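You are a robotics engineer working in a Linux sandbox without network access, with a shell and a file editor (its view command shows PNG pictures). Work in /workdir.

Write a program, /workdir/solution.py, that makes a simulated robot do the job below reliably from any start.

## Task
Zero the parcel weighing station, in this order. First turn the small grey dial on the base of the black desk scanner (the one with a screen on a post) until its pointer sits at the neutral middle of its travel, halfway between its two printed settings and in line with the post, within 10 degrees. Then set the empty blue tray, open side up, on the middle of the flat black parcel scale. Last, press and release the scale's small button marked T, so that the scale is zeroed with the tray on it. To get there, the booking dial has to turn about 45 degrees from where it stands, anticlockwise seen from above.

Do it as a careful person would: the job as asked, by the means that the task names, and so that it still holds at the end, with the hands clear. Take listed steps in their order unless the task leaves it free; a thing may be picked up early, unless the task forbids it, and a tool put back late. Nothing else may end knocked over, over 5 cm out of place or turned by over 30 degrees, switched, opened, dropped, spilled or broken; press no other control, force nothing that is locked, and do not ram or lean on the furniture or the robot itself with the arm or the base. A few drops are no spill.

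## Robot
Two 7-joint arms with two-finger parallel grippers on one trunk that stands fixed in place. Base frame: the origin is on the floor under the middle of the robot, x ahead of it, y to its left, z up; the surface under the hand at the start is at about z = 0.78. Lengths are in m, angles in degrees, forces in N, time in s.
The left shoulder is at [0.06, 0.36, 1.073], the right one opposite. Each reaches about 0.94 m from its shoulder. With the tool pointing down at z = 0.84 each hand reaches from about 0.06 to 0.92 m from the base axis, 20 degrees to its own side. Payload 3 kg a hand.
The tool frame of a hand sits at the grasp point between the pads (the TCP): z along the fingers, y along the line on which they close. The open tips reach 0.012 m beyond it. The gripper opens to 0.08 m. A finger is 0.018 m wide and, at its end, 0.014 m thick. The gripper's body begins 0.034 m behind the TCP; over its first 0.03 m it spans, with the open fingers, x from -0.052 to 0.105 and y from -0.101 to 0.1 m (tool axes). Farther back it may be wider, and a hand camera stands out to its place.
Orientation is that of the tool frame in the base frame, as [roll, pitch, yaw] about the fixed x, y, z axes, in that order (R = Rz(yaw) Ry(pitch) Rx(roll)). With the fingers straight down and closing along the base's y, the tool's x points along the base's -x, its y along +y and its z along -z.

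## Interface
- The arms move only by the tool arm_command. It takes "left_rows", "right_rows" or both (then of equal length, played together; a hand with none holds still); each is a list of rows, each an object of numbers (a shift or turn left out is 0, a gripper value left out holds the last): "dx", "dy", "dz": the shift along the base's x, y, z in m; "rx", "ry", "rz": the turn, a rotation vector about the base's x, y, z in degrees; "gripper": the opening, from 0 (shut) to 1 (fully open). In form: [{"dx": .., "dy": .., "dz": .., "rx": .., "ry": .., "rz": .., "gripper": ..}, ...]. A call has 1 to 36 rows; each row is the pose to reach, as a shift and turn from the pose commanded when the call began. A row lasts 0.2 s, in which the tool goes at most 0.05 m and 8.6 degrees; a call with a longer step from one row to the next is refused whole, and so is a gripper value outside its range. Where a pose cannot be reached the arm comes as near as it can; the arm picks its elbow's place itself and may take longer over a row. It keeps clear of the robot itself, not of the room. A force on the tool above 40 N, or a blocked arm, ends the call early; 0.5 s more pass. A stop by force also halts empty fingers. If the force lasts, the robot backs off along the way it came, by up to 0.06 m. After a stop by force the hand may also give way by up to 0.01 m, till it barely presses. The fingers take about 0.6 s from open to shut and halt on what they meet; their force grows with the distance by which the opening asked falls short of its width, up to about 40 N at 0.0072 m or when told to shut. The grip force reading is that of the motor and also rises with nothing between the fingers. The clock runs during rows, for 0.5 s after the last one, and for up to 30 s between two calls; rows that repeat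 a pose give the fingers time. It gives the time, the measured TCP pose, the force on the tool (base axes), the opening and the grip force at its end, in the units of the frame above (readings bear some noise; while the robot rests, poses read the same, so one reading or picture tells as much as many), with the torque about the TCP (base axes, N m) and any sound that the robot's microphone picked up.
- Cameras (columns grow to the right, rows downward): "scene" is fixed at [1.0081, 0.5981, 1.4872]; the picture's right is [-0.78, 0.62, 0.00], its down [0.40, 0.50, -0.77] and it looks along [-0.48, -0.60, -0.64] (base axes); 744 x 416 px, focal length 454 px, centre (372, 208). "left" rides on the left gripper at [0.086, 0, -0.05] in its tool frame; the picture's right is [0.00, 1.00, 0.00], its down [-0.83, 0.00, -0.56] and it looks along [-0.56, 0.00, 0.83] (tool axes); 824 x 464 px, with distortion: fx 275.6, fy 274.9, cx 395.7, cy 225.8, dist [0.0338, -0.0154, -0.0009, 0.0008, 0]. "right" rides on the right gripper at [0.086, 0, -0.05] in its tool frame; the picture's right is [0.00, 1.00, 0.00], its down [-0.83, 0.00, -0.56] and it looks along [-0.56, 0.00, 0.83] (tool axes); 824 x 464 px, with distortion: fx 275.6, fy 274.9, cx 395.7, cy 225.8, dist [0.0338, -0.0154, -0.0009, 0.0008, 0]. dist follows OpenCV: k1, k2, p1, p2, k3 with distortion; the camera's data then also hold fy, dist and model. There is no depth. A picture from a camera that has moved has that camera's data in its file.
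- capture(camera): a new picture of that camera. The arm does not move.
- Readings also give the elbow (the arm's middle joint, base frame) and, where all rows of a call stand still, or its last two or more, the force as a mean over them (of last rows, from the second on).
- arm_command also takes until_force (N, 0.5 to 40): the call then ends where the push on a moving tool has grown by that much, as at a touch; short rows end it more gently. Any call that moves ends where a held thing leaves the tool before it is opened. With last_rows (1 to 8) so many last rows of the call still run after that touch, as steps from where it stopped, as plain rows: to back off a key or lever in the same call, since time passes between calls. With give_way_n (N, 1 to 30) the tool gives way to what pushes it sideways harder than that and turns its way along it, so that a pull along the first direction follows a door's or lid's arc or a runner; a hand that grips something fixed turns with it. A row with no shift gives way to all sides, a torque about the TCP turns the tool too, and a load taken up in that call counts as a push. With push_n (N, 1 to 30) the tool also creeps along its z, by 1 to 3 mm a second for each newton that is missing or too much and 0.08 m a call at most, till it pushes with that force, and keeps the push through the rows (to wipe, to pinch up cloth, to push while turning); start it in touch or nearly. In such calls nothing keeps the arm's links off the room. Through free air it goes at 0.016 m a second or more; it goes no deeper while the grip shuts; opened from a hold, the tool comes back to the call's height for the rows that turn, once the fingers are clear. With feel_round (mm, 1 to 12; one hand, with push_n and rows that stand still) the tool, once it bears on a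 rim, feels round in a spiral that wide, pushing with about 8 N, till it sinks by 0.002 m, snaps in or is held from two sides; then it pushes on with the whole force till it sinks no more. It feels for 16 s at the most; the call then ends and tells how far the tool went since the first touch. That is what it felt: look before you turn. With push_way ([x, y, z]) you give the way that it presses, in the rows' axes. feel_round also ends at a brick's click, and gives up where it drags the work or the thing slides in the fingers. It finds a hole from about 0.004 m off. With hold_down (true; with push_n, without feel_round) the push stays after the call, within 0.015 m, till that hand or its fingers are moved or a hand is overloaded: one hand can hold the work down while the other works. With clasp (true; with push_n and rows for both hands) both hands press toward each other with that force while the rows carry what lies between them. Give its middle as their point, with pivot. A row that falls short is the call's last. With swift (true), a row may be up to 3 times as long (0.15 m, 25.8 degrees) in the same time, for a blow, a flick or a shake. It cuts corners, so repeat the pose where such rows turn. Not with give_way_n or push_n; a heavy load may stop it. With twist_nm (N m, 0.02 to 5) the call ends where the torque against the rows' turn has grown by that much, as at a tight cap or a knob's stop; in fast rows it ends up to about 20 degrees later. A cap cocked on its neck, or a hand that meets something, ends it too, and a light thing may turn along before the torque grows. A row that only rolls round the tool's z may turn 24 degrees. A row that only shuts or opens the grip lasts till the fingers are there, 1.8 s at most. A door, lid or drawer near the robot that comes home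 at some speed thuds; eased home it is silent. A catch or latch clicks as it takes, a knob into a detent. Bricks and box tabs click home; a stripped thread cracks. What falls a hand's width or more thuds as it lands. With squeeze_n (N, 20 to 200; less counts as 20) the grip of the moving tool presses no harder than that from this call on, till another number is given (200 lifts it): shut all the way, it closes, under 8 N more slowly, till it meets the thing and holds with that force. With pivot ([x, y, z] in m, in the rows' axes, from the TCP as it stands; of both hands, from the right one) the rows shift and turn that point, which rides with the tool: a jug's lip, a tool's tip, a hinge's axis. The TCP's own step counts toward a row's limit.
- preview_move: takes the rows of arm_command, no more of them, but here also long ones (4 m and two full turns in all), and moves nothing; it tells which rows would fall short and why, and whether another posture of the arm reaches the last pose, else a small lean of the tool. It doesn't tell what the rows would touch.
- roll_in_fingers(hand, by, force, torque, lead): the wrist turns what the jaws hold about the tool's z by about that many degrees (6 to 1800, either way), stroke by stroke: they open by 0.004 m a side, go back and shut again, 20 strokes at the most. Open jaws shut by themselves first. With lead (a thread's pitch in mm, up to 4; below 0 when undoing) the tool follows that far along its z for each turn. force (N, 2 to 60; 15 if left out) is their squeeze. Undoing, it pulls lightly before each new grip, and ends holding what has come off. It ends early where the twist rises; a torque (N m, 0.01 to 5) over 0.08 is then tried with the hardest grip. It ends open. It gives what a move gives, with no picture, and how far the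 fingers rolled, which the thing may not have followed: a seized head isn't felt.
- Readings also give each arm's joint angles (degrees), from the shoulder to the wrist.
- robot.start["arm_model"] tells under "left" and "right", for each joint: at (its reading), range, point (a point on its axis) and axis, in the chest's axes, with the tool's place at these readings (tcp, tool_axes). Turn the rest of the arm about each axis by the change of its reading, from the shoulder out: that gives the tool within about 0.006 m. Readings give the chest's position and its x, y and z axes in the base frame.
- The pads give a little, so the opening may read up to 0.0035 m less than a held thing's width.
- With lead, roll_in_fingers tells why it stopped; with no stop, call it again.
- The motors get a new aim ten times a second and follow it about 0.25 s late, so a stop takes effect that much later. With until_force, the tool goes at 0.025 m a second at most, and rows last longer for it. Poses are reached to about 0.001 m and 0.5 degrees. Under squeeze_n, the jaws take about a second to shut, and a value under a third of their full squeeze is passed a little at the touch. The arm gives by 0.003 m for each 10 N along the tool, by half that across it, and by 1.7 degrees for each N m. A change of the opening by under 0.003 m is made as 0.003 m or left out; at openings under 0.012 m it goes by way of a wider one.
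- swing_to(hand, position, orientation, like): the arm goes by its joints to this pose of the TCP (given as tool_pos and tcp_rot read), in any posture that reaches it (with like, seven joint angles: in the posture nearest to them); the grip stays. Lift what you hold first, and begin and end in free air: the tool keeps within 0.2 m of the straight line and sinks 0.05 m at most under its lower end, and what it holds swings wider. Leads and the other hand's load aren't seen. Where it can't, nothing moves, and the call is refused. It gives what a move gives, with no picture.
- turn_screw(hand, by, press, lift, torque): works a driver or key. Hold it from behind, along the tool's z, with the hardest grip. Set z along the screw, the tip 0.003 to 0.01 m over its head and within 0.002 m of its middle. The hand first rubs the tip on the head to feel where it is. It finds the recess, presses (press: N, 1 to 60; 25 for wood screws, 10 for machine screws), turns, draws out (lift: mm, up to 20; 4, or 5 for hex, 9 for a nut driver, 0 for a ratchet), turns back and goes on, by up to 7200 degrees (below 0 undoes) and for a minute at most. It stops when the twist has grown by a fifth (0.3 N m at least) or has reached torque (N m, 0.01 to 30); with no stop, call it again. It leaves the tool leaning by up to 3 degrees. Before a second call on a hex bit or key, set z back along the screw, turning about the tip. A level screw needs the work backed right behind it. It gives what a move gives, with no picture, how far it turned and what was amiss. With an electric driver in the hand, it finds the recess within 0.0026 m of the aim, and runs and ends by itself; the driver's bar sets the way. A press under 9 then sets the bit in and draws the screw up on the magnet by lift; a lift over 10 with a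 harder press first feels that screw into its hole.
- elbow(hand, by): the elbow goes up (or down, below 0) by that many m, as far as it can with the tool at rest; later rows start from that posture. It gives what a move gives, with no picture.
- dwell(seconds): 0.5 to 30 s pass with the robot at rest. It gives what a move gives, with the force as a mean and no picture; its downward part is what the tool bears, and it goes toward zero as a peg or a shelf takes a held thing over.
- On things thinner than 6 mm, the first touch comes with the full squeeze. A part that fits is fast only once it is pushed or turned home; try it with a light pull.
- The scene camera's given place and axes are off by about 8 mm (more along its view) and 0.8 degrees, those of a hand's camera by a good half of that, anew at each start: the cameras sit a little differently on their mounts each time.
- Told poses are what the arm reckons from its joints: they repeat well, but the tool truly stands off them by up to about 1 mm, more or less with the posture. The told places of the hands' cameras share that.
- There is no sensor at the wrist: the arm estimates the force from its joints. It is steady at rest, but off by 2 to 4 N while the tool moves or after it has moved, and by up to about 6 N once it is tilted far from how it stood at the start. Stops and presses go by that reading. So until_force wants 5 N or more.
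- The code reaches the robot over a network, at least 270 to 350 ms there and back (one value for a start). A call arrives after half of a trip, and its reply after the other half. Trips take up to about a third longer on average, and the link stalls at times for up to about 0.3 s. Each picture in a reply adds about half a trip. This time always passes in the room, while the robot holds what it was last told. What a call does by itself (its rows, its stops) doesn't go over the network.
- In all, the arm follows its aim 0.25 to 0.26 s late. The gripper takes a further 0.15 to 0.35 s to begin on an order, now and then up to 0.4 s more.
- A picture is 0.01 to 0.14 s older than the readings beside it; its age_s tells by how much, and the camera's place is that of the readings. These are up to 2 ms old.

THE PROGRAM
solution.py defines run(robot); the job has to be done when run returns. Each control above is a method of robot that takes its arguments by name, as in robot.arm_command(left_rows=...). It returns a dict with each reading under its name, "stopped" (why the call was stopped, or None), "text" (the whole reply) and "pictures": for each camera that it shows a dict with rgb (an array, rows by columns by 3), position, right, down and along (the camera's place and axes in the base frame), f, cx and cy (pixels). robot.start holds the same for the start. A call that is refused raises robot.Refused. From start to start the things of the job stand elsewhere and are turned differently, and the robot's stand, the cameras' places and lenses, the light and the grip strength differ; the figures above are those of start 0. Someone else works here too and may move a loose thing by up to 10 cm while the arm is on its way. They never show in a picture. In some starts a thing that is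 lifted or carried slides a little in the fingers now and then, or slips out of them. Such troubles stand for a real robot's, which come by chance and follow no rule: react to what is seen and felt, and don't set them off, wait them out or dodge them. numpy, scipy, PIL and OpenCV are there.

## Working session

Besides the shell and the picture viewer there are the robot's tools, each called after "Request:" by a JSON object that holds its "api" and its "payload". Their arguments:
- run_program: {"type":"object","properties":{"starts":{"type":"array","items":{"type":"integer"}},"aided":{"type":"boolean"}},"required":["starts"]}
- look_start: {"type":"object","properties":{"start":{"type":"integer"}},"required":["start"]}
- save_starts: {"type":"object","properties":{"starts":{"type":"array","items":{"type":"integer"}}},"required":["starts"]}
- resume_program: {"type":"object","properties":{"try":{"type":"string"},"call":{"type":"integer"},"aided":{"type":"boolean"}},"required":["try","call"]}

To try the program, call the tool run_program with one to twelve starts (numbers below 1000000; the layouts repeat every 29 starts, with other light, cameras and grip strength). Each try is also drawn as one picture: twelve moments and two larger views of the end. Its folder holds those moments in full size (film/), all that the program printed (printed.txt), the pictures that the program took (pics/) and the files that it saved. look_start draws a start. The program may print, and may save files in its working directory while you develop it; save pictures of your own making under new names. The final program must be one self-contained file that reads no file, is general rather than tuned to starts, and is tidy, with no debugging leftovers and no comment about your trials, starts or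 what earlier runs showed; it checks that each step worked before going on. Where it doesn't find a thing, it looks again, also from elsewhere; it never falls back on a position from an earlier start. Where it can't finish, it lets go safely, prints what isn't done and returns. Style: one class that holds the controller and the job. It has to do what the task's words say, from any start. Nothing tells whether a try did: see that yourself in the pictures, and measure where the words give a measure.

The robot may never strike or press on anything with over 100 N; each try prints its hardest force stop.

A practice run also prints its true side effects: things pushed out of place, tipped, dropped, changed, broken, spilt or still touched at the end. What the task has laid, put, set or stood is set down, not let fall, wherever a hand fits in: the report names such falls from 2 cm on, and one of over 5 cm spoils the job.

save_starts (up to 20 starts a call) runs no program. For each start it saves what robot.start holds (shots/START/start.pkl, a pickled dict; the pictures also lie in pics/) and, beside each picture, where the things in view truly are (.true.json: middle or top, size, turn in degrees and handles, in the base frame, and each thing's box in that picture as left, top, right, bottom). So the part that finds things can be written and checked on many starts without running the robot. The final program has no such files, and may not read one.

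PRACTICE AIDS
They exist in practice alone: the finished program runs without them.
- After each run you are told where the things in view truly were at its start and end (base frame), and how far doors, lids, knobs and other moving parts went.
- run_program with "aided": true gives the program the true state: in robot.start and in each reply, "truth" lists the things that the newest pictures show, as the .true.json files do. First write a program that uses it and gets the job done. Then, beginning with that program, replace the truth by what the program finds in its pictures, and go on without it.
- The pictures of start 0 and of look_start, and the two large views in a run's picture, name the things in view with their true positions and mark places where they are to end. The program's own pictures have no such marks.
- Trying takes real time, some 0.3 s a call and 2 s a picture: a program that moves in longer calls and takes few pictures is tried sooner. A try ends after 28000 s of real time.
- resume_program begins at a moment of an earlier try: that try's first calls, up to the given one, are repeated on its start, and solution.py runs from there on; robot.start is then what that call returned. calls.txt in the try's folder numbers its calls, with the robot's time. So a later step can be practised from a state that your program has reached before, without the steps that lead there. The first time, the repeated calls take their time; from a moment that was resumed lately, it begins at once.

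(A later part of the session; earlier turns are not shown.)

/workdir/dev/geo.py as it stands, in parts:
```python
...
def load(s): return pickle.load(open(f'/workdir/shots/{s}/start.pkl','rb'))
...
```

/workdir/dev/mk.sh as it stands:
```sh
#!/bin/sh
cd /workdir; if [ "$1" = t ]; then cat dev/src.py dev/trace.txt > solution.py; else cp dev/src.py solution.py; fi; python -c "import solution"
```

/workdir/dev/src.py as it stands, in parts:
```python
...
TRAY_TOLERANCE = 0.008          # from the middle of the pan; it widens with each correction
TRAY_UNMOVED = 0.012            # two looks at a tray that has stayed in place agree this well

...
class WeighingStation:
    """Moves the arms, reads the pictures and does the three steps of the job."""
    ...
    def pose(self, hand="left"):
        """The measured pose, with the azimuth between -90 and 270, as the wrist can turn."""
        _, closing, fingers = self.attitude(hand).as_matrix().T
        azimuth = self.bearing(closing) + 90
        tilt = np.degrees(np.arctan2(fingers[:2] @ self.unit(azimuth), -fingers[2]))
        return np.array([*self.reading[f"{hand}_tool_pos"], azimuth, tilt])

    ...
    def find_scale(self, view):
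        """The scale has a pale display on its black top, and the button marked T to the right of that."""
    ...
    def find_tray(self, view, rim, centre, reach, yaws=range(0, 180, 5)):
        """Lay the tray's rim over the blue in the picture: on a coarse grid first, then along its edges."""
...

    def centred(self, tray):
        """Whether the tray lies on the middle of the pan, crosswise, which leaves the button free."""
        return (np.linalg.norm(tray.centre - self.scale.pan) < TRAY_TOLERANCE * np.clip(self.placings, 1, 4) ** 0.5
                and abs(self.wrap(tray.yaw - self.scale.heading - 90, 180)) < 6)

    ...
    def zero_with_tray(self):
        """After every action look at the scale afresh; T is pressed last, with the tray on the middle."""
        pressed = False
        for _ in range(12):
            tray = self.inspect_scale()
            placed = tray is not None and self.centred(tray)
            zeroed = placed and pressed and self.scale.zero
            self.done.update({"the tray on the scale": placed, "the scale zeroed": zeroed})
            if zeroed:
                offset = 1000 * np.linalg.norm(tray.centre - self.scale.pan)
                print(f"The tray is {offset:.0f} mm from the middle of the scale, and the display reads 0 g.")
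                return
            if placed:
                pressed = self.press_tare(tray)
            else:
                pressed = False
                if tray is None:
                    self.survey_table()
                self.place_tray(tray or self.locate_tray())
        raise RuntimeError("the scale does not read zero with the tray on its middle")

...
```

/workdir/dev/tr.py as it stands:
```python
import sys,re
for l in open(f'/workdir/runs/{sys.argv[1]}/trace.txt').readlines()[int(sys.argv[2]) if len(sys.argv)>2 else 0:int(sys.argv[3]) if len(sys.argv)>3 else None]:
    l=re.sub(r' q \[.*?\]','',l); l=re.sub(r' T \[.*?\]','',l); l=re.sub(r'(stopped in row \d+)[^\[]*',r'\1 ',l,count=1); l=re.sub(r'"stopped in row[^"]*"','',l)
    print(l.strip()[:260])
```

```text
truly, parts that move: booking dial turns from -45 (shut) to 45 (open) degrees: 45 at the start, 0.3 to 45 on the way, 0.3 at the end; parcel scale tare button slides from 0 (shut) to 2 (open) mm: -0 at the start, -0 to 1.6 on the way, -0 at the end; print key slides from 0 (shut) to 3 (open) mm: -0 at the start, -0 to -0 on the way, -0 at the end; ink pad lid turns from 0 (shut) to 178 (open) degrees: 178 at the start, 178 to 178 on the way, 178 at the end; printer lid latch slides from 0 (shut) to 6 (open) mm: -0 at the start, -0 to -0 on the way, -0 at the end; printer power switch turns from -12 (shut) to 12 (open) degrees: -12 at the start, -12 to -12 on the way, -12 at the end; scanner trigger slides from 0 (shut) to 4 (open) mm: -0 at the start, -0 to -0 on the way, -0 at the end; printer lid turns from 0 (shut) to 105 (open) degrees: 0 at the start, 0 to 0 on the way, 0 at the end
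The dial's pointer is -0.6 degrees from its middle.
The tray is 2 mm from the middle of the scale, and the display reads 0 g.

start 153: the program ran to its end; ended at 124 s after 71 calls; force stops 0; side effects: none; picture: runs/028_start153/film.png
truly, at the start (base frame, m): booking dial middle [0.915, 0.23, 0.819], turned to 45.0 degrees (shut -45.0, open 45.0); weighing tray middle [0.313, -0.172, 0.795], turned -162.0 degrees; parcel scale pan top [0.688, 0.23, 0.808], turned -90.0 degrees; parcel scale tare button middle [0.555, 0.149, 0.809], slid to -0.0 (shut 0.0, open 0.002); print key middle [0.848, -0.05, 0.858], slid to -0.0 (shut 0.0, open 0.003); printer lid latch middle [0.883, -0.055, 0.864], slid to -0.0 (shut 0.0, open 0.006); ink pad middle [0.644, -0.11, 0.787], turned -90.0 degrees; ink pad lid middle [0.716, -0.11, 0.784], turned to 178.0 degrees (shut 0.0, open 178.0); scanner trigger middle [0.909, -0.2, 0.885], slid to -0.0 (shut 0.0, open 0.004); rubber stamp middle [0.67, 0.02, 0.819], turned -90.0 degrees; printer power switch middle [0.847, 0.03, 0.859], turned to -12.0 degrees (shut -12.0, open 12.0); hand scanner middle [0.912, -0.2, 0.866], turned -90.0 degrees; mailing bag middle [0.565, 0.491, 0.793], turned -164.0 degrees; label printer middle [0.896, -0.01, 0.82], turned -90.0 degrees; printer lid middle [0.951, -0.01, 0.868], turned to 0.0 degrees (shut 0.0, open 105.0); delivery card middle [0.53, -0.01, 0.78], turned -90.0 degrees
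truly, at the end (base frame, m): booking dial middle [0.915, 0.23, 0.819], turned to 0.5 degrees (shut -45.0, open 45.0); weighing tray middle [0.688, 0.23, 0.823], turned 91.0 degrees; parcel scale pan top [0.688, 0.23, 0.808], turned -90.0 degrees; parcel scale tare button middle [0.555, 0.149, 0.809], slid to -0.0 (shut 0.0, open 0.002); parcel scale middle [0.67, 0.23, 0.794], turned -90.0 degrees; rubber stamp middle [0.67, 0.02, 0.819], turned -90.0 degrees; delivery card middle [0.53, -0.01, 0.78], turned -90.0 degrees; stained parcel middle [0.34, 0.05, 0.832], turned -90.0 degrees; mailing bag middle [0.565, 0.491, 0.793], turned -164.0 degrees; printer power switch middle [0.847, 0.03, 0.859], turned to -12.0 degrees (shut -12.0, open 12.0); desk scanner middle [0.839, 0.23, 1.032], turned -90.0 degrees; ink pad middle [0.644, -0.11, 0.787], turned -90.0 degrees; clear key middle [0.925, 0.135, 0.813], slid to -0.0 (shut 0.0, open 0.003); scanner power switch middle [0.924, 0.325, 0.814], turned to -12.0 degrees (shut -12.0, open 12.0); print key middle [0.848, -0.05, 0.858], slid to -0.0 (shut 0.0, open 0.003); ink pad lid middle [0.716, -0.11, 0.784], turned to 178.0 degrees (shut 0.0, open 178.0)
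truly, parts that move: booking dial turns from -45 (shut) to 45 (open) degrees: 45 at the start, 0.5 to 45 on the way, 0.5 at the end; parcel scale tare button slides from 0 (shut) to 2 (open) mm: -0 at the start, -0 to 1.5 on the way, -0 at the end; print key slides from 0 (shut) to 3 (open) mm: -0 at the start, -0 to -0 on the way, -0 at the end; printer lid latch slides from 0 (shut) to 6 (open) mm: -0 at the start, -0 to -0 on the way, -0 at the end; ink pad lid turns from 0 (shut) to 178 (open) degrees: 178 at the start, 178 to 178 on the way, 178 at the end; scanner trigger slides from 0 (shut) to 4 (open) mm: -0 at the start, -0 to -0 on the way, -0 at the end; printer power switch turns from -12 (shut) to 12 (open) degrees: -12 at the start, -12 to -12 on the way, -12 at the end; printer lid turns from 0 (shut) to 105 (open) degrees: 0 at the start, 0 to 0 on the way, 0 at the end
The dial's pointer is -0.2 degrees from its middle.
The tray is 1 mm from the middle of the scale, and the display reads 0 g.

start 154: the program ran to its end; ended at 125 s after 69 calls; force stops 0; side effects: none; picture: runs/028_start154/film.png
truly, at the start (base frame, m): booking dial middle [0.915, 0.18, 0.819], turned to 45.0 degrees (shut -45.0, open 45.0); weighing tray middle [0.329, -0.169, 0.795], turned 7.0 degrees; parcel scale pan top [0.688, 0.18, 0.808], turned -90.0 degrees; parcel scale tare button middle [0.555, 0.099, 0.809], slid to -0.0 (shut 0.0, open 0.002); mailing bag middle [0.565, 0.441, 0.793], turned -164.0 degrees; parcel scale middle [0.67, 0.18, 0.794], turned -90.0 degrees; ink pad middle [0.643, -0.16, 0.787], turned -90.0 degrees; delivery card middle [0.53, -0.06, 0.78], turned -90.0 degrees; rubber stamp middle [0.67, -0.03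, 0.819], turned -90.0 degrees; ink pad lid middle [0.716, -0.16, 0.784], turned to 178.0 degrees (shut 0.0, open 178.0); print key middle [0.848, -0.1, 0.858], slid to -0.0 (shut 0.0, open 0.003); stained parcel middle [0.34, 0.0, 0.832], turned -90.0 degrees
truly, at the end (base frame, m): booking dial middle [0.915, 0.18, 0.819], turned to -0.3 degrees (shut -45.0, open 45.0); weighing tray middle [0.688, 0.18, 0.823], turned -90.0 degrees; parcel scale pan top [0.688, 0.18, 0.808], turned -90.0 degrees; parcel scale tare button middle [0.555, 0.099, 0.809], slid to -0.0 (shut 0.0, open 0.002); parcel scale middle [0.67, 0.18, 0.794], turned -90.0 degrees; rubber stamp middle [0.67, -0.03, 0.819], turned -90.0 degrees; delivery card middle [0.53, -0.06, 0.78], turned -90.0 degrees; stained parcel middle [0.34, 0.0, 0.832], turned -90.0 degrees; mailing bag middle [0.565, 0.441, 0.793], turned -164.0 degrees; printer power switch middle [0.847, -0.02, 0.859], turned to -12.0 degrees (shut -12.0, open 12.0); desk scanner middle [0.839, 0.18, 1.032], turned -90.0 degrees; ink pad middle [0.643, -0.16, 0.787], turned -90.0 degrees; clear key middle [0.925, 0.085, 0.813], slid to -0.0 (shut 0.0, open 0.003); print key middle [0.848, -0.1, 0.858], slid to -0.0 (shut 0.0, open 0.003); ink pad lid middle [0.716, -0.16, 0.784], turned to 178.0 degrees (shut 0.0, open 178.0); label printer middle [0.896, -0.06, 0.82], turned -90.0 degrees
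truly, parts that move: booking dial turns from -45 (shut) to 45 (open) degrees: 45 at the start, -0.3 to 45 on the way, -0.3 at the end; parcel scale tare button slides from 0 (shut) to 2 (open) mm: -0 at the start, -0 to 1.6 on the way, -0 at the end; ink pad lid turns from 0 (shut) to 178 (open) degrees: 178 at the start, 178 to 178 on the way, 178 at the end; print key slides from 0 (shut) to 3 (open) mm: -0 at the start, -0 to -0 on the way, -0 at the end; printer power switch turns from -12 (shut) to 12 (open) degrees: -12 at the start, -12 to -12 on the way, -12 at the end; scanner power switch turns from -12 (shut) to 12 (open) degrees: -12 at the start, -12 to -12 on the way, -12 at the end; clear key slides from 0 (shut) to 3 (open) mm: -0 at the start, -0 to -0 on the way, -0 at the end; printer lid latch slides from 0 (shut) to 6 (open) mm: -0 at the start, -0 to -0 on the way, -0 at the end
The dial's pointer is 0.6 degrees from its middle.
The tray is 2 mm from the middle of the scale, and the display reads 0 g.
```

View /workdir/runs/028_start144/film.png

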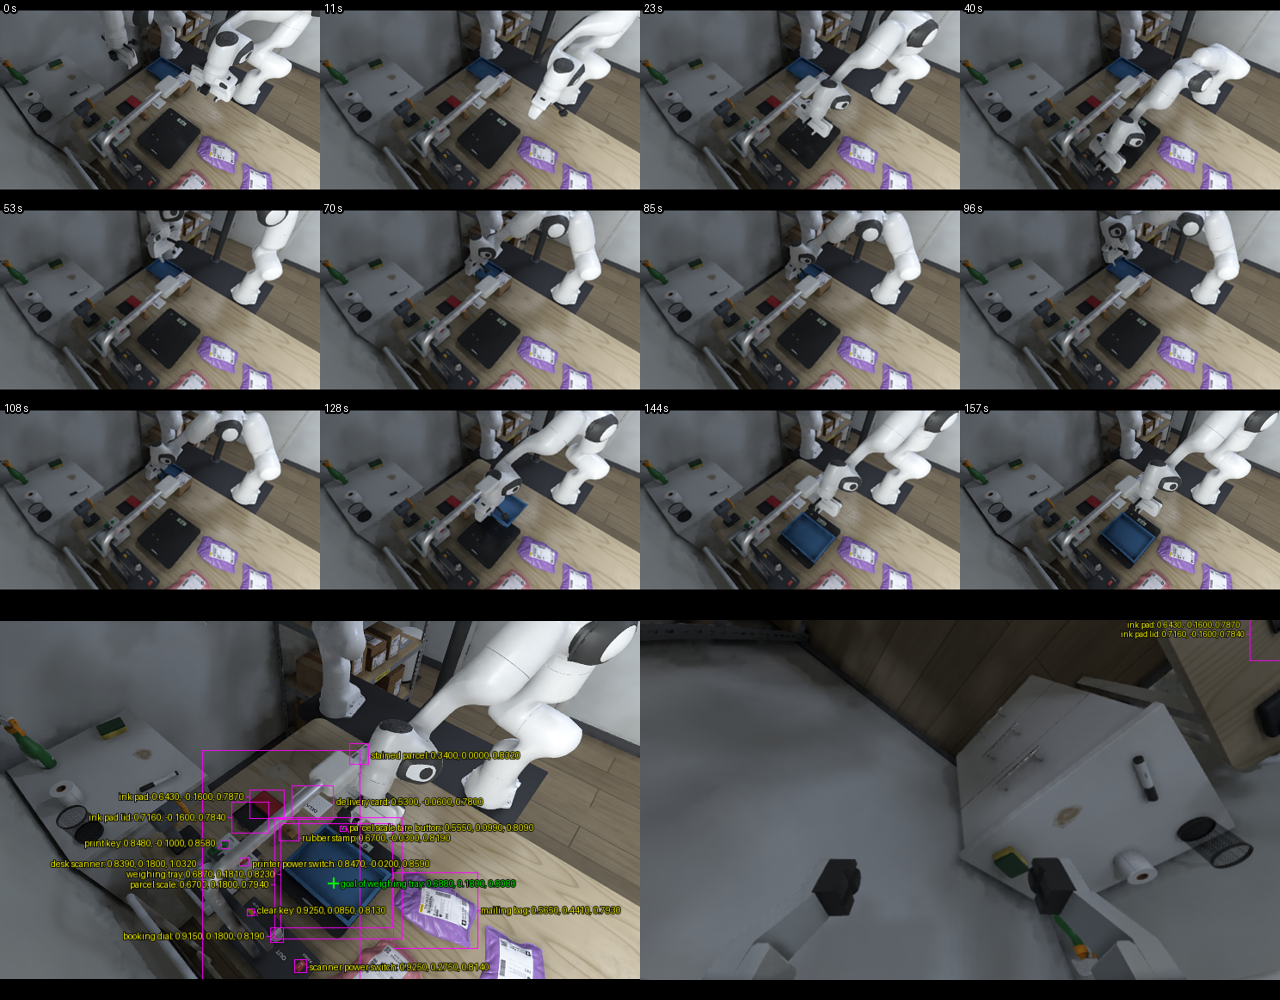

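```bash
cd /workdir && ls runs/028_start144 runs/028_start144/pics runs/028_start148/pics && sed -n 40,90p runs/028_start144/calls.txt | cut -c1-200; echo; sed -n 40,95p runs/028_start148/calls.txt | cut -c1-200
```

```text
runs/028_start144:
calls.txt
film
film.png
pics
printed.txt
solution.py

runs/028_start144/pics:
000_left.json
000_left.png
000_right.json
000_right.png
000_scene.json
000_scene.png
003_left.json
003_left.png
011_left.json
011_left.png
013_left.json
013_left.png
018_left.json
018_left.png
021_left.json
021_left.png
031_left.json
031_left.png
035_left.json
035_left.png
039_left.json
039_left.png
041_left.json
041_left.png
043_left.json
043_left.png
046_left.json
046_left.png
051_left.json
051_left.png
066_left.json
066_left.png
072_left.json
072_left.png
102_left.json
102_left.png
105_left.json
105_left.png
111_left.json
111_left.png

runs/028_start148/pics:
000_left.json
000_left.png
000_right.json
000_right.png
000_scene.json
000_scene.png
004_left.json
004_left.png
010_left.json
010_left.png
013_left.json
013_left.png
018_left.json
018_left.png
021_left.json
021_left.png
031_left.json
031_left.png
035_left.json
035_left.png
039_left.json
039_left.png
041_left.json
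041_left.png
043_left.json
043_left.png
046_left.json
046_left.png
051_left.json
051_left.png
080_left.json
080_left.png
083_left.json
083_left.png
089_left.json
089_left.png
093_left.json
093_left.png
108_left.json
108_left.png
111_left.json
111_left.png
117_left.json
117_left.png
40 70.4 s capture
41 73.5 s arm_command
42 76.5 s arm_command
43 78.4 s arm_command
44 79.7 s arm_command
45 80.7 s arm_command
46 84.8 s arm_command
47 86.9 s arm_command
48 88.5 s arm_command
49 89.9 s arm_command
50 91.6 s arm_command
51 93.5 s arm_command
52 93.8 s capture
53 96.4 s arm_command
54 98.1 s arm_command
55 102.3 s arm_command
56 102.7 s capture
57 105.7 s arm_command
58 107.8 s arm_command
59 109.5 s arm_command
60 110.7 s arm_command
61 112.0 s arm_command
62 113.3 s arm_command
63 114.7 s arm_command
64 116.0 s arm_command
65 117.4 s arm_command
66 118.6 s arm_command
67 120.0 s arm_command
68 121.3 s arm_command
69 122.6 s arm_command
70 124.1 s arm_command
71 125.5 s arm_command
72 127.8 s arm_command
73 130.4 s arm_command
74 132.4 s arm_command
75 135.8 s arm_command
76 137.8 s arm_command
77 139.4 s arm_command
78 140.7 s arm_command
79 144.5 s arm_command
80 144.9 s capture
81 147.1 s arm_command
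82 148.3 s arm_command
83 148.7 s capture
84 152.2 s arm_command
85 153.7 s arm_command
86 154.9 s arm_command
87 156.6 s arm_command
88 156.9 s capture

40 71.9 s capture
41 74.9 s arm_command
42 77.0 s arm_command
43 78.6 s arm_command
44 79.8 s arm_command
45 81.0 s arm_command
46 82.3 s arm_command
47 83.7 s arm_command
48 85.2 s arm_command
49 86.6 s arm_command
50 88.2 s arm_command
51 89.5 s arm_command
52 90.7 s arm_command
53 91.9 s arm_command
54 94.2 s arm_command
55 96.4 s arm_command
56 98.2 s arm_command
57 101.5 s arm_command
58 104.3 s arm_command
59 106.0 s arm_command
60 107.4 s arm_command
61 111.0 s arm_command
62 111.3 s capture
63 113.5 s arm_command
64 114.7 s arm_command
65 115.1 s capture
66 118.4 s arm_command
67 119.8 s arm_command
68 121.1 s arm_command
69 122.8 s arm_command
70 123.1 s capture
71 127.4 s arm_command
72 130.5 s arm_command
73 130.9 s capture
74 133.9 s arm_command
75 135.9 s arm_command
76 137.6 s arm_command
77 138.7 s arm_command
78 139.8 s arm_command
79 140.9 s arm_command
80 144.4 s arm_command
81 146.4 s arm_command
82 148.1 s arm_command
83 149.3 s arm_command
84 152.9 s arm_command
85 153.3 s capture
86 155.5 s arm_command
87 156.7 s arm_command
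88 157.0 s capture
89 160.3 s arm_command
90 161.8 s arm_command
91 163.0 s arm_command
92 164.6 s arm_command
93 165.0 s capture
```

```bash
cd /workdir && python - <<'E'
from PIL import Image, ImageDraw
fs=[f"runs/028_start144/pics/{n}_left.png" for n in ("046","051","066","072")]+[f"runs/028_start148/pics/{n}_left.png" for n in ("080","083","089","093")]
W,H=618,348
im=Image.new("RGB",(W*2,H*4))
for i,f in enumerate(fs):
    p=Image.open(f).convert("RGB").resize((W,H))
    ImageDraw.Draw(p).text((4,4),f[5:],fill=(255,255,0))
    im.paste(p,((i%2)*W,(i//2)*H))
im.save("dev/m028.png")
E
```

```text
(no output)
```

View /workdir/dev/m028.png

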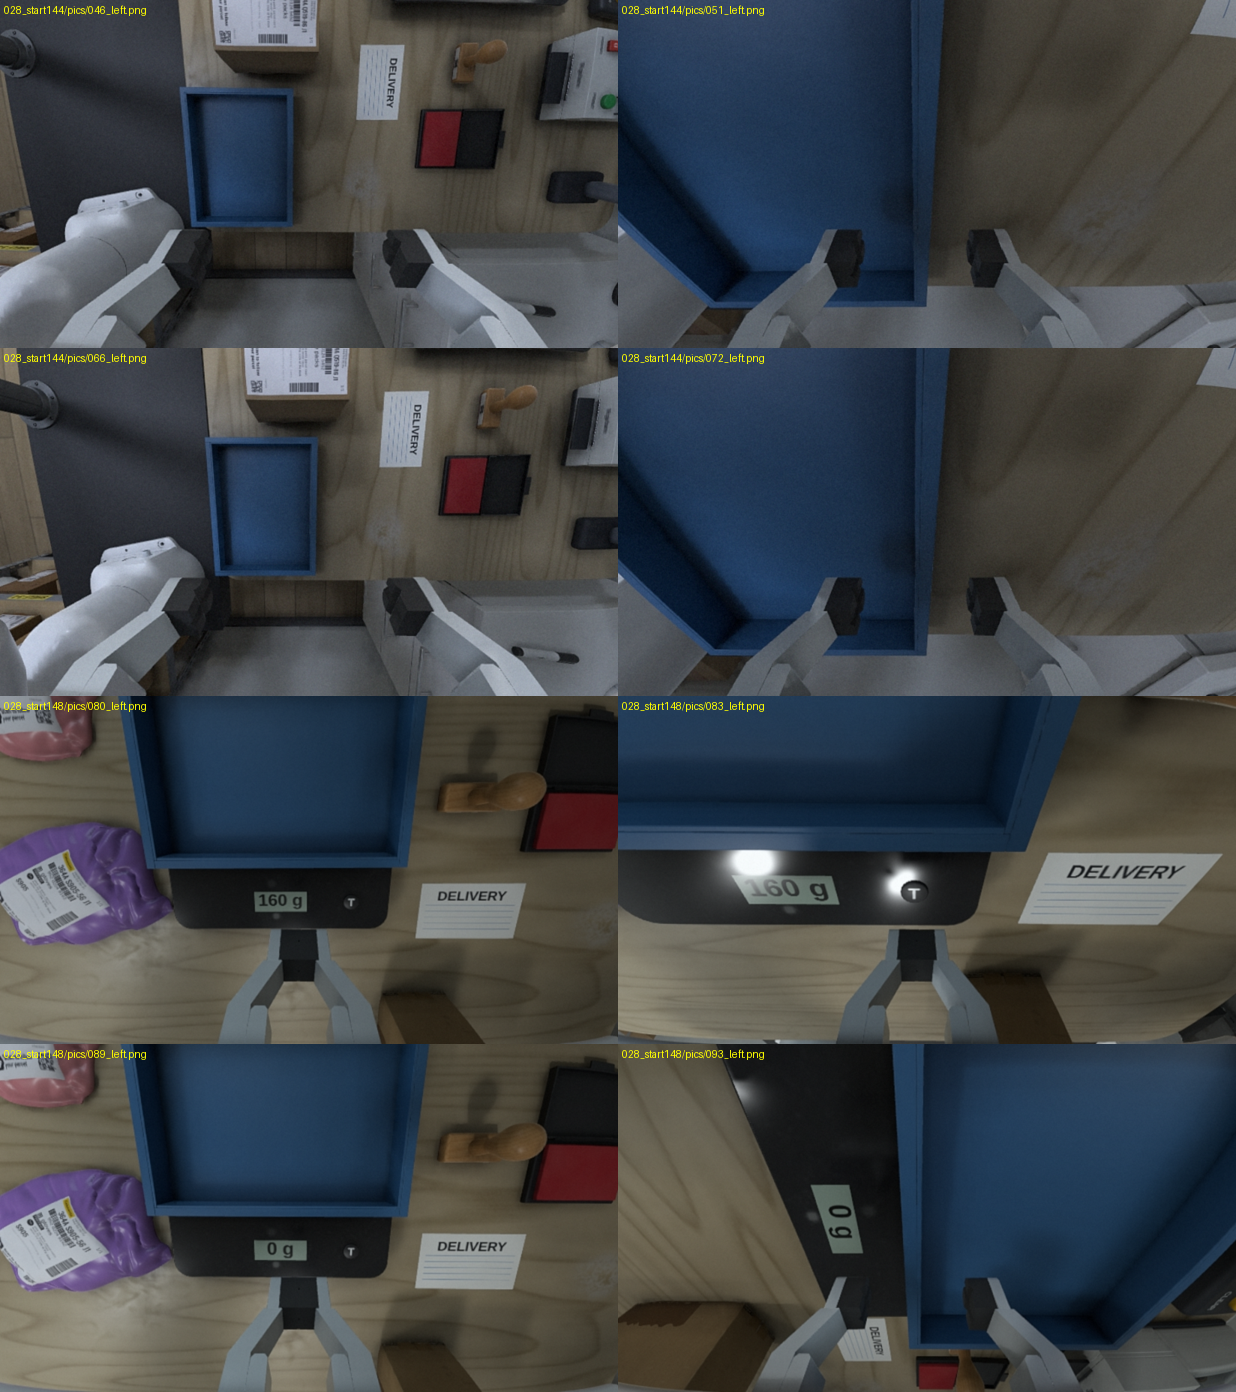

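```bash
cd /workdir && cat dev/pics.py | head -60; cat dev/hang.txt; cat runs/028_start148/pics/080_left.json | head -c 700
```

```text
import sys,glob,cv2,numpy as np,json
from logs import sheet
def show(run,first=0,last=None,cols=4,scale=0.55,out='../v/a.png'):
    fs=sorted(f for f in glob.glob(f'/workdir/runs/{run}/pics/*_left.png'))[first:last]; ims=[]
    for f in fs:
        im=cv2.imread(f)[...,::-1].copy(); cv2.putText(im,f.split('/')[-1][:3]+' '+str(np.round(json.load(open(f[:-3]+'json'))['position'],3)),(5,25),0,0.8,(255,255,0),2); ims.append(im)
    sheet(ims,cols,out,scale)
if __name__=='__main__': show(sys.argv[1],*[int(a) for a in sys.argv[2:]])


_ease = WeighingStation.ease
def _easing(self, goal, wall, step):
    self.eases = getattr(self, "eases", 0) + 1
    if self.eases != 3:
        return _ease(self, goal, wall, step)
    mode = MODES[int(round(self.robot.start["right_tool_pos"][0] * 1e4)) % len(MODES)]
    start = self.pose()
    spot = start + (goal - start) * {"mid": 0.55, "end": 0.8, "lane": 0.9}[mode]
    self.move(spot, step=0.025)
    self.set_down(TABLE + TRAY[2])
    self.move((*spot[:2], 0.81 + 0.0068, spot[3], 0), step=0.01)
    self.set_grip(0)
    self.holding = True
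    self.move((*spot[:2], 0.85, spot[3], 0), step=0.008)
    self.move((*spot[:2], TRAVEL, spot[3], 0), step=0.02)
    for _ in range(14):
        if [t for t in self.reading["truth"] if t["name"] == "weighing tray"][0]["tilt"] > 25 or self.opening() < 0.002:
            break
        self.reading = self.robot.arm_command(left_rows=[dict(dz=-0.035), dict(dz=0.0)], squeeze_n=20)
    self.move(spot, step=0.005, squeeze_n=200)
    print("HANG", mode, self.pose().round(3), self.opening())
    if not self.holding:
        return False
    if mode == "lane":
        return self.move(goal, step=0.025) and self.move(np.add(goal, (0, 0.05, 0, 0, 0)), step=0.025)
    return _ease(self, goal, wall, step)
WeighingStation.ease = _easing
MODES = ["mid", "end", "lane"]
TRAVEL = 0.918
{"position": [0.6471, 0.2106, 1.0301], "right": [-0.0062, -1.0, -0.0002], "down": [-0.9774, 0.0061, 0.2116], "along": [-0.2116, 0.0015, -0.9774], "f": 275.6, "cx": 395.7, "cy": 225.8, "fy": 274.9, "dist": [0.0338, -0.0154, -0.0009, 0.0008, 0], "model": "radial", "age_s": 0.127}
```

```bash
cd /workdir && python - <<'E'
import json, numpy as np, cv2, sys
from types import SimpleNamespace
from PIL import Image
sys.path.insert(0,'dev')
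import src
S=src.WeighingStation.__new__(src.WeighingStation)
def view(run,n):
    j=json.load(open(f'runs/{run}/pics/{n}_left.json'))
    rgb=np.array(Image.open(f'runs/{run}/pics/{n}_left.png').convert('RGB'))
    axes=np.array([j['right'],j['down'],j['along']])
    return SimpleNamespace(rgb=cv2.GaussianBlur(rgb.astype(np.float32),(0,0),0.7),lens=j,axes=axes,origin=np.array(j['position']))
for n in ('080','089','108','117'):
    v=view('028_start148',n)
    sc=S.find_scale(v)
    t=S.find_tray(v,src.PAN_TOP+0.03,sc.pan,0.17)
    print(n,(1000*(t.centre-sc.pan)).round(2),round(1000*np.linalg.norm(t.centre-sc.pan),2),round(t.yaw,1),sc.zero)
E
```

```text
080 [ 7.29 -1.27] 7.4 89.8 False
089 [ 7.   -0.26] 7.01 89.8 True
108 [-2.1   0.08] 2.1 89.9 True
117 [-2.36 -0.25] 2.37 89.8 True
```

```bash
cd /workdir && cp dev/src.py dev/src_v3.py && python - <<'E'
s=open('dev/src.py').read()
s=s.replace('''TRAY_UNMOVED = 0.012 ''','''TRAY_SLACK = 0.002              # added once T is pressed, since no two looks agree exactly
TRAY_UNMOVED = 0.012 ''')
s=s.replace('''    def centred(self, tray):
        """Whether the tray lies on the middle of the pan, crosswise, which leaves the button free."""
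        return (np.linalg.norm(tray.centre - self.scale.pan) < TRAY_TOLERANCE * np.clip(self.placings, 1, 4) ** 0.5
''','''    def centred(self, tray, slack=0.0):
        """Whether the tray lies on the middle of the pan, crosswise, which leaves the button free."""
        tolerance = TRAY_TOLERANCE * np.clip(self.placings, 1, 4) ** 0.5 + slack
        return (np.linalg.norm(tray.centre - self.scale.pan) < tolerance
''')
s=s.replace("placed = tray is not None and self.centred(tray)\n","placed = tray is not None and self.centred(tray, TRAY_SLACK if pressed else 0.0)\n")
open('dev/src.py','w').write(s)
open('dev/lane.txt','w').write('''

_ease = WeighingStation.ease
def _easing(self, goal, wall, step):
    self.eases = getattr(self, "eases", 0) + 1
    if self.eases != 4:
        return _ease(self, goal, wall, step)
    start = self.pose()
    _ease(self, start + (goal - start) * 0.8, wall, step)
    print("FAKE SAG", start.round(3), self.pose().round(3))
    return False
WeighingStation.ease = _easing
''')
E
diff dev/src_v3.py dev/src.py; cat dev/src.py dev/lane.txt > solution.py; python -c "import solution"
```

```text
38a39
> TRAY_SLACK = 0.002              # added once T is pressed, since no two looks agree exactly
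425c426
<     def centred(self, tray):
---
>     def centred(self, tray, slack=0.0):
427c428,429
<         return (np.linalg.norm(tray.centre - self.scale.pan) < TRAY_TOLERANCE * np.clip(self.placings, 1, 4) ** 0.5
---
>         tolerance = TRAY_TOLERANCE * np.clip(self.placings, 1, 4) ** 0.5 + slack
>         return (np.linalg.norm(tray.centre - self.scale.pan) < tolerance
603c605
<             placed = tray is not None and self.centred(tray)
---
>             placed = tray is not None and self.centred(tray, TRAY_SLACK if pressed else 0.0)
```

Request:
{"api": "run_program", "payload": {"starts": [2,3,9,17], "aided": true}}

```text
start 2: the program ran to its end; ended at 191 s after 104 calls; force stops 0; side effects: none; picture: runs/029_start2/film.png
truly, at the start (base frame, m): booking dial middle [0.965, 0.23, 0.819], turned to 45.0 degrees (shut -45.0, open 45.0); weighing tray middle [0.365, -0.17, 0.795], turned -175.0 degrees; parcel scale pan top [0.738, 0.23, 0.808], turned -90.0 degrees; parcel scale tare button middle [0.605, 0.149, 0.809], slid to -0.0 (shut 0.0, open 0.002); ink pad middle [0.693, -0.11, 0.787], turned -90.0 degrees; rubber stamp middle [0.72, 0.02, 0.819], turned -90.0 degrees; ink pad lid middle [0.766, -0.11, 0.784], turned to 178.0 degrees (shut 0.0, open 178.0); delivery card middle [0.58, -0.01, 0.78], turned -90.0 degrees; print key middle [0.898, -0.05, 0.858], slid to -0.0 (shut 0.0, open 0.003); printer power switch middle [0.897, 0.03, 0.859], turned to -12.0 degrees (shut -12.0, open 12.0); stained parcel middle [0.39, 0.05, 0.832], turned -90.0 degrees; printer lid latch middle [0.933, -0.055, 0.864], slid to -0.0 (shut 0.0, open 0.006); scanner trigger middle [0.959, -0.2, 0.885], slid to -0.0 (shut 0.0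, open 0.004); hand scanner middle [0.961, -0.2, 0.866], turned -90.0 degrees; mailing bag middle [0.615, 0.491, 0.793], turned -164.0 degrees; label printer middle [0.946, -0.01, 0.82], turned -90.0 degrees
truly, at the end (base frame, m): booking dial middle [0.965, 0.23, 0.819], turned to 1.3 degrees (shut -45.0, open 45.0); weighing tray middle [0.741, 0.23, 0.823], turned 90.0 degrees; parcel scale pan top [0.738, 0.23, 0.808], turned -90.0 degrees; parcel scale tare button middle [0.605, 0.149, 0.809], slid to -0.0 (shut 0.0, open 0.002); parcel scale middle [0.72, 0.23, 0.794], turned -90.0 degrees; rubber stamp middle [0.72, 0.02, 0.819], turned -90.0 degrees; delivery card middle [0.58, -0.01, 0.78], turned -90.0 degrees; stained parcel middle [0.39, 0.05, 0.832], turned -90.0 degrees; mailing bag middle [0.615, 0.491, 0.793], turned -164.0 degrees; printer power switch middle [0.897, 0.03, 0.859], turned to -12.0 degrees (shut -12.0, open 12.0); desk scanner middle [0.889, 0.23, 1.032], turned -90.0 degrees; ink pad middle [0.693, -0.11, 0.787], turned -90.0 degrees; clear key middle [0.975, 0.135, 0.813], slid to -0.0 (shut 0.0, open 0.003); print key middle [0.898, -0.05, 0.858], slid to -0.0 (shut 0.0, open 0.003); ink pad lid middle [0.766, -0.11, 0.784], turned to 178.0 degrees (shut 0.0, open 178.0); label printer middle [0.946, -0.01, 0.82], turned -90.0 degrees
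truly, parts that move: booking dial turns from -45 (shut) to 45 (open) degrees: 45 at the start, 1.3 to 45 on the way, 1.3 at the end; parcel scale tare button slides from 0 (shut) to 2 (open) mm: -0 at the start, -0 to 1.5 on the way, -0 at the end; ink pad lid turns from 0 (shut) to 178 (open) degrees: 178 at the start, 178 to 178 on the way, 178 at the end; print key slides from 0 (shut) to 3 (open) mm: -0 at the start, -0 to -0 on the way, -0 at the end; printer power switch turns from -12 (shut) to 12 (open) degrees: -12 at the start, -12 to -12 on the way, -12 at the end; printer lid latch slides from 0 (shut) to 6 (open) mm: -0 at the start, -0 to -0 on the way, -0 at the end; scanner trigger slides from 0 (shut) to 4 (open) mm: -0 at the start, -0 to -0 on the way, -0 at the end; scanner power switch turns from -12 (shut) to 12 (open) degrees: -12 at the start, -12 to -12 on the way, -12 at the end
The dial's pointer is -0.5 degrees from its middle.
The tray has slipped in the fingers.
FAKE SAG [  0.388  -0.267   0.798 161.1     0.3  ] [ 3.880e-01 -2.660e-01  8.180e-01  1.615e+02 -1.000e-01]
The tray has slipped in the fingers.
The tray is 2 mm from the middle of the scale, and the display reads 0 g.

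start 3: the program ran to its end; ended at 165 s after 93 calls; force stops 0; side effects: none; picture: runs/029_start3/film.png
truly, at the start (base frame, m): booking dial middle [0.915, 0.23, 0.819], turned to 45.0 degrees (shut -45.0, open 45.0); weighing tray middle [0.316, -0.133, 0.795], turned 164.0 degrees; parcel scale pan top [0.688, 0.23, 0.808], turned -90.0 degrees; parcel scale tare button middle [0.555, 0.149, 0.809], slid to -0.0 (shut 0.0, open 0.002); delivery card middle [0.53, -0.01, 0.78], turned -90.0 degrees; rubber stamp middle [0.67, 0.02, 0.819], turned -90.0 degrees; ink pad middle [0.644, -0.11, 0.787], turned -90.0 degrees; stained parcel middle [0.34, 0.05, 0.832], turned -90.0 degrees; mailing bag middle [0.565, 0.491, 0.793], turned -164.0 degrees; ink pad lid middle [0.716, -0.11, 0.784], turned to 178.0 degrees (shut 0.0, open 178.0); print key middle [0.848, -0.05, 0.858], slid to -0.0 (shut 0.0, open 0.003); printer power switch middle [0.847, 0.03, 0.859], turned to -12.0 degrees (shut -12.0, open 12.0); parcel scale middle [0.67, 0.23, 0.794], turned -90.0 degrees; printer lid latch middle [0.883, -0.055, 0.864], slid to -0.0 (shut 0.0, open 0.006)
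truly, at the end (base frame, m): booking dial middle [0.915, 0.23, 0.819], turned to -0.1 degrees (shut -45.0, open 45.0); weighing tray middle [0.688, 0.232, 0.823], turned 90.0 degrees; parcel scale pan top [0.688, 0.23, 0.808], turned -90.0 degrees; parcel scale tare button middle [0.555, 0.149, 0.809], slid to -0.0 (shut 0.0, open 0.002); parcel scale middle [0.67, 0.23, 0.794], turned -90.0 degrees; rubber stamp middle [0.67, 0.02, 0.819], turned -90.0 degrees; delivery card middle [0.53, -0.01, 0.78], turned -90.0 degrees; stained parcel middle [0.34, 0.05, 0.832], turned -90.0 degrees; mailing bag middle [0.565, 0.491, 0.793], turned -164.0 degrees; printer power switch middle [0.847, 0.03, 0.859], turned to -12.0 degrees (shut -12.0, open 12.0); desk scanner middle [0.839, 0.23, 1.032], turned -90.0 degrees; ink pad middle [0.644, -0.11, 0.787], turned -90.0 degrees; clear key middle [0.925, 0.135, 0.813], slid to -0.0 (shut 0.0, open 0.003); ink pad lid middle [0.716, -0.11, 0.784], turned to 178.0 degrees (shut 0.0, open 178.0); label printer middle [0.896, -0.01, 0.82], turned -90.0 degrees; mailing bag middle [0.829, 0.483, 0.796], turned -104.0 degrees
truly, parts that move: booking dial turns from -45 (shut) to 45 (open) degrees: 45 at the start, -0.4 to 45 on the way, -0.1 at the end; parcel scale tare button slides from 0 (shut) to 2 (open) mm: -0 at the start, -0 to 1.5 on the way, -0 at the end; ink pad lid turns from 0 (shut) to 178 (open) degrees: 178 at the start, 178 to 178 on the way, 178 at the end; print key slides from 0 (shut) to 3 (open) mm: -0 at the start, -0 to -0 on the way, -0 at the end; printer power switch turns from -12 (shut) to 12 (open) degrees: -12 at the start, -12 to -12 on the way, -12 at the end; printer lid latch slides from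 0 (shut) to 6 (open) mm: -0 at the start, -0 to -0 on the way, -0 at the end; clear key slides from 0 (shut) to 3 (open) mm: -0 at the start, -0 to -0 on the way, -0 at the end; scanner power switch turns from -12 (shut) to 12 (open) degrees: -12 at the start, -12 to -12 on the way, -12 at the end
The dial's pointer is -0.6 degrees from its middle.
FAKE SAG [ 0.443 -0.114  0.929 90.6    0.1  ] [ 4.43e-01 -8.00e-03  9.30e-01  9.06e+01 -1.00e-01]
The tray has slipped in the fingers.
The tray is 2 mm from the middle of the scale, and the display reads 0 g.

start 9: the program ran to its end; ended at 167 s after 91 calls; force stops 0; side effects: none; picture: runs/029_start9/film.png
truly, at the start (base frame, m): booking dial middle [0.915, 0.18, 0.819], turned to 45.0 degrees (shut -45.0, open 45.0); weighing tray middle [0.329, -0.169, 0.795], turned 7.0 degrees; parcel scale pan top [0.688, 0.18, 0.808], turned -90.0 degrees; parcel scale tare button middle [0.555, 0.099, 0.809], slid to -0.0 (shut 0.0, open 0.002); ink pad middle [0.643, -0.16, 0.787], turned -90.0 degrees; rubber stamp middle [0.67, -0.03, 0.819], turned -90.0 degrees; ink pad lid middle [0.716, -0.16, 0.784], turned to 178.0 degrees (shut 0.0, open 178.0); print key middle [0.848, -0.1, 0.858], slid to -0.0 (shut 0.0, open 0.003); printer lid latch middle [0.883, -0.105, 0.864], slid to -0.0 (shut 0.0, open 0.006); delivery card middle [0.53, -0.06, 0.78], turned -90.0 degrees; printer power switch middle [0.847, -0.02, 0.859], turned to -12.0 degrees (shut -12.0, open 12.0); scanner trigger middle [0.909, -0.25, 0.885], slid to -0.0 (shut 0.0, open 0.004); hand scanner middle [0.911, -0.25, 0.866], turned -90.0 degrees; label printer middle [0.896, -0.06, 0.82], turned -90.0 degrees;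 printer lid middle [0.951, -0.06, 0.868], turned to 0.0 degrees (shut 0.0, open 105.0); mailing bag middle [0.565, 0.441, 0.793], turned -164.0 degrees
truly, at the end (base frame, m): booking dial middle [0.915, 0.18, 0.819], turned to -0.8 degrees (shut -45.0, open 45.0); weighing tray middle [0.687, 0.18, 0.823], turned -90.0 degrees; parcel scale pan top [0.688, 0.18, 0.808], turned -90.0 degrees; parcel scale tare button middle [0.555, 0.099, 0.809], slid to -0.0 (shut 0.0, open 0.002); parcel scale middle [0.67, 0.18, 0.794], turned -90.0 degrees; rubber stamp middle [0.67, -0.03, 0.819], turned -90.0 degrees; delivery card middle [0.53, -0.06, 0.78], turned -90.0 degrees; stained parcel middle [0.34, 0.0, 0.832], turned -90.0 degrees; mailing bag middle [0.565, 0.441, 0.793], turned -164.0 degrees; printer power switch middle [0.847, -0.02, 0.859], turned to -12.0 degrees (shut -12.0, open 12.0); desk scanner middle [0.839, 0.18, 1.032], turned -90.0 degrees; ink pad middle [0.643, -0.16, 0.787], turned -90.0 degrees; clear key middle [0.925, 0.085, 0.813], slid to -0.0 (shut 0.0, open 0.003); print key middle [0.848, -0.1, 0.858], slid to -0.0 (shut 0.0, open 0.003); scanner power switch middle [0.925, 0.275, 0.814], turned to -12.0 degrees (shut -12.0, open 12.0); ink pad lid middle [0.716, -0.16, 0.784], turned to 178.0 degrees (shut 0.0, open 178.0)
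truly, parts that move: booking dial turns from -45 (shut) to 45 (open) degrees: 45 at the start, -0.8 to 45 on the way, -0.8 at the end; parcel scale tare button slides from 0 (shut) to 2 (open) mm: -0 at the start, -0 to 1.4 on the way, -0 at the end; ink pad lid turns from 0 (shut) to 178 (open) degrees: 178 at the start, 178 to 178 on the way, 178 at the end; print key slides from 0 (shut) to 3 (open) mm: -0 at the start, -0 to -0 on the way, -0 at the end; printer lid latch slides from 0 (shut) to 6 (open) mm: -0 at the start, -0 to -0 on the way, -0 at the end; printer power switch turns from -12 (shut) to 12 (open) degrees: -12 at the start, -12 to -12 on the way, -12 at the end; scanner trigger slides from 0 (shut) to 4 (open) mm: -0 at the start, -0 to -0 on the way, -0 at the end; printer lid turns from 0 (shut) to 105 (open) degrees: 0 at the start, 0 to 0 on the way, 0 at the end
The dial's pointer is 0.9 degrees from its middle.
FAKE SAG [ 0.443 -0.148  0.93  90.5   -0.2  ] [ 4.4300e-01 -5.3000e-02  9.3000e-01  9.0499e+01 -2.0000e-01]
The tray has slipped in the fingers.
The tray is 2 mm from the middle of the scale, and the display reads 0 g.

start 17: the program ran to its end; ended at 233 s after 120 calls; force stops 0; side effects: none; picture: runs/029_start17/film.png
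truly, at the start (base frame, m): booking dial middle [0.915, 0.23, 0.819], turned to 45.0 degrees (shut -45.0, open 45.0); weighing tray middle [0.297, -0.223, 0.795], turned -3.0 degrees; parcel scale pan top [0.688, 0.23, 0.808], turned -90.0 degrees; parcel scale tare button middle [0.555, 0.149, 0.809], slid to -0.0 (shut 0.0, open 0.002); ink pad middle [0.643, -0.11, 0.787], turned -90.0 degrees; delivery card middle [0.53, -0.01, 0.78], turned -90.0 degrees; mailing bag middle [0.565, 0.491, 0.793], turned -164.0 degrees; stained parcel middle [0.34, 0.05, 0.832], turned -90.0 degrees; rubber stamp middle [0.67, 0.02, 0.819], turned -90.0 degrees; ink pad lid middle [0.716, -0.11, 0.784], turned to 178.0 degrees (shut 0.0, open 178.0); parcel scale middle [0.67, 0.23, 0.794], turned -90.0 degrees; print key middle [0.848, -0.05, 0.858], slid to -0.0 (shut 0.0, open 0.003); desk scanner middle [0.839, 0.23, 1.032], turned -90.0 degrees
truly, at the end (base frame, m): booking dial middle [0.915, 0.23, 0.819], turned to -1.7 degrees (shut -45.0, open 45.0); weighing tray middle [0.688, 0.23, 0.823], turned -90.0 degrees; parcel scale pan top [0.688, 0.23, 0.808], turned -90.0 degrees; parcel scale tare button middle [0.555, 0.149, 0.809], slid to -0.0 (shut 0.0, open 0.002); parcel scale middle [0.67, 0.23, 0.794], turned -90.0 degrees; rubber stamp middle [0.67, 0.02, 0.819], turned -90.0 degrees; delivery card middle [0.53, -0.01, 0.78], turned -90.0 degrees; stained parcel middle [0.34, 0.05, 0.832], turned -90.0 degrees; mailing bag middle [0.565, 0.491, 0.793], turned -164.0 degrees; printer power switch middle [0.847, 0.03, 0.859], turned to -12.0 degrees (shut -12.0, open 12.0); desk scanner middle [0.839, 0.23, 1.032], turned -90.0 degrees; ink pad middle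 [0.643, -0.11, 0.787], turned -90.0 degrees; clear key middle [0.925, 0.135, 0.813], slid to -0.0 (shut 0.0, open 0.003); print key middle [0.848, -0.05, 0.858], slid to -0.0 (shut 0.0, open 0.003); ink pad lid middle [0.716, -0.11, 0.784], turned to 178.0 degrees (shut 0.0, open 178.0); scanner power switch middle [0.925, 0.325, 0.814], turned to -12.0 degrees (shut -12.0, open 12.0)
truly, parts that move: booking dial turns from -45 (shut) to 45 (open) degrees: 45 at the start, -1.7 to 45 on the way, -1.7 at the end; parcel scale tare button slides from 0 (shut) to 2 (open) mm: -0 at the start, -0 to 1.4 on the way, -0 at the end; ink pad lid turns from 0 (shut) to 178 (open) degrees: 178 at the start, 178 to 178 on the way, 178 at the end; print key slides from 0 (shut) to 3 (open) mm: -0 at the start, -0 to -0 on the way, -0 at the end; printer power switch turns from -12 (shut) to 12 (open) degrees: -12 at the start, -12 to -12 on the way, -12 at the end; clear key slides from 0 (shut) to 3 (open) mm: -0 at the start, -0 to -0 on the way, -0 at the end; scanner power switch turns from -12 (shut) to 12 (open) degrees: -12 at the start, -12 to -12 on the way, -12 at the end; printer lid latch slides from 0 (shut) to 6 (open) mm: -0 at the start, -0 to -0 on the way, -0 at the end
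The dial's pointer is 1.6 degrees from its middle.
The tray has slipped in the fingers.
The tray has slipped in the fingers.
FAKE SAG [ 2.920e-01 -3.160e-01  7.970e-01  1.769e+02 -1.000e-01] [  0.292  -0.317   0.817 176.4     0.2  ]
The tray has slipped in the fingers.
The tray is 3 mm from the middle of the scale, and the display reads 0 g.
```

```bash
cd /workdir && cat dev/trace.txt; cat dev/tr.sh; sh dev/mk.sh t
```

```text
class _Trace:
    def __init__(s, robot):
        s.r = robot; s.start = robot.start; s.Refused = robot.Refused; s.f = open("trace.txt", "w"); s.n = 0
    def __getattr__(s, name):
        def call(**kw):
            L = getattr(s.r, name)(**kw); s.n += 1
            tr = [t for t in L.get("truth", []) if t["name"] == "weighing tray"]
            tr = [(t["centre"], t["yaw"], t["tilt"], t["foot_top_z"]) for t in tr] + [(t["centre"][:2], t["yaw"]) for t in L.get("truth", []) if t["name"] == "delivery card"]
            if name == "capture":
                print(s.n, "capture", tr, file=s.f, flush=True)
            else:
                extra = [l for l in L["text"].split("\n") if l and not l.startswith(("left", "right", "t:", "chest"))]
                print(s.n, L["t"], L["left_tool_pos"], L["left_tcp_rot"], "F", L["left_wrist_force"], "T", L["left_torque"], "w", L["left_gripper_width"],
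                      "q", [round(q) for q in L["left_joint angles"]], L["stopped"], extra, tr, file=s.f, flush=True)
            return L
        return call


def run(robot):
    WeighingStation(_Trace(robot)).run()


_choose = WeighingStation.choose_grip
def _choose_grip(self, tray):
    grip = _choose(self, tray)
    print(f"Tray at {tray.centre.round(3)} {tray.yaw:.0f}, grip {grip.azimuth:.0f} {grip.offset} {grip.cost:.2f} obst {len(self.obstacles)}")
    np.save("obst.npy", self.obstacles)
    return grip
WeighingStation.choose_grip = _choose_grip
#!/bin/sh
python /workdir/dev/tr.py "$@" | sed -E 's/ \[-?1[78][0-9.]+, [-0-9.]+, ([-0-9.]+)\] F \[[^]]*\]/ \1/; s/None \[\] //; s/[][(),]//g; s/\b0\.([0-9])/.\1/g' | cut -c1-130
```

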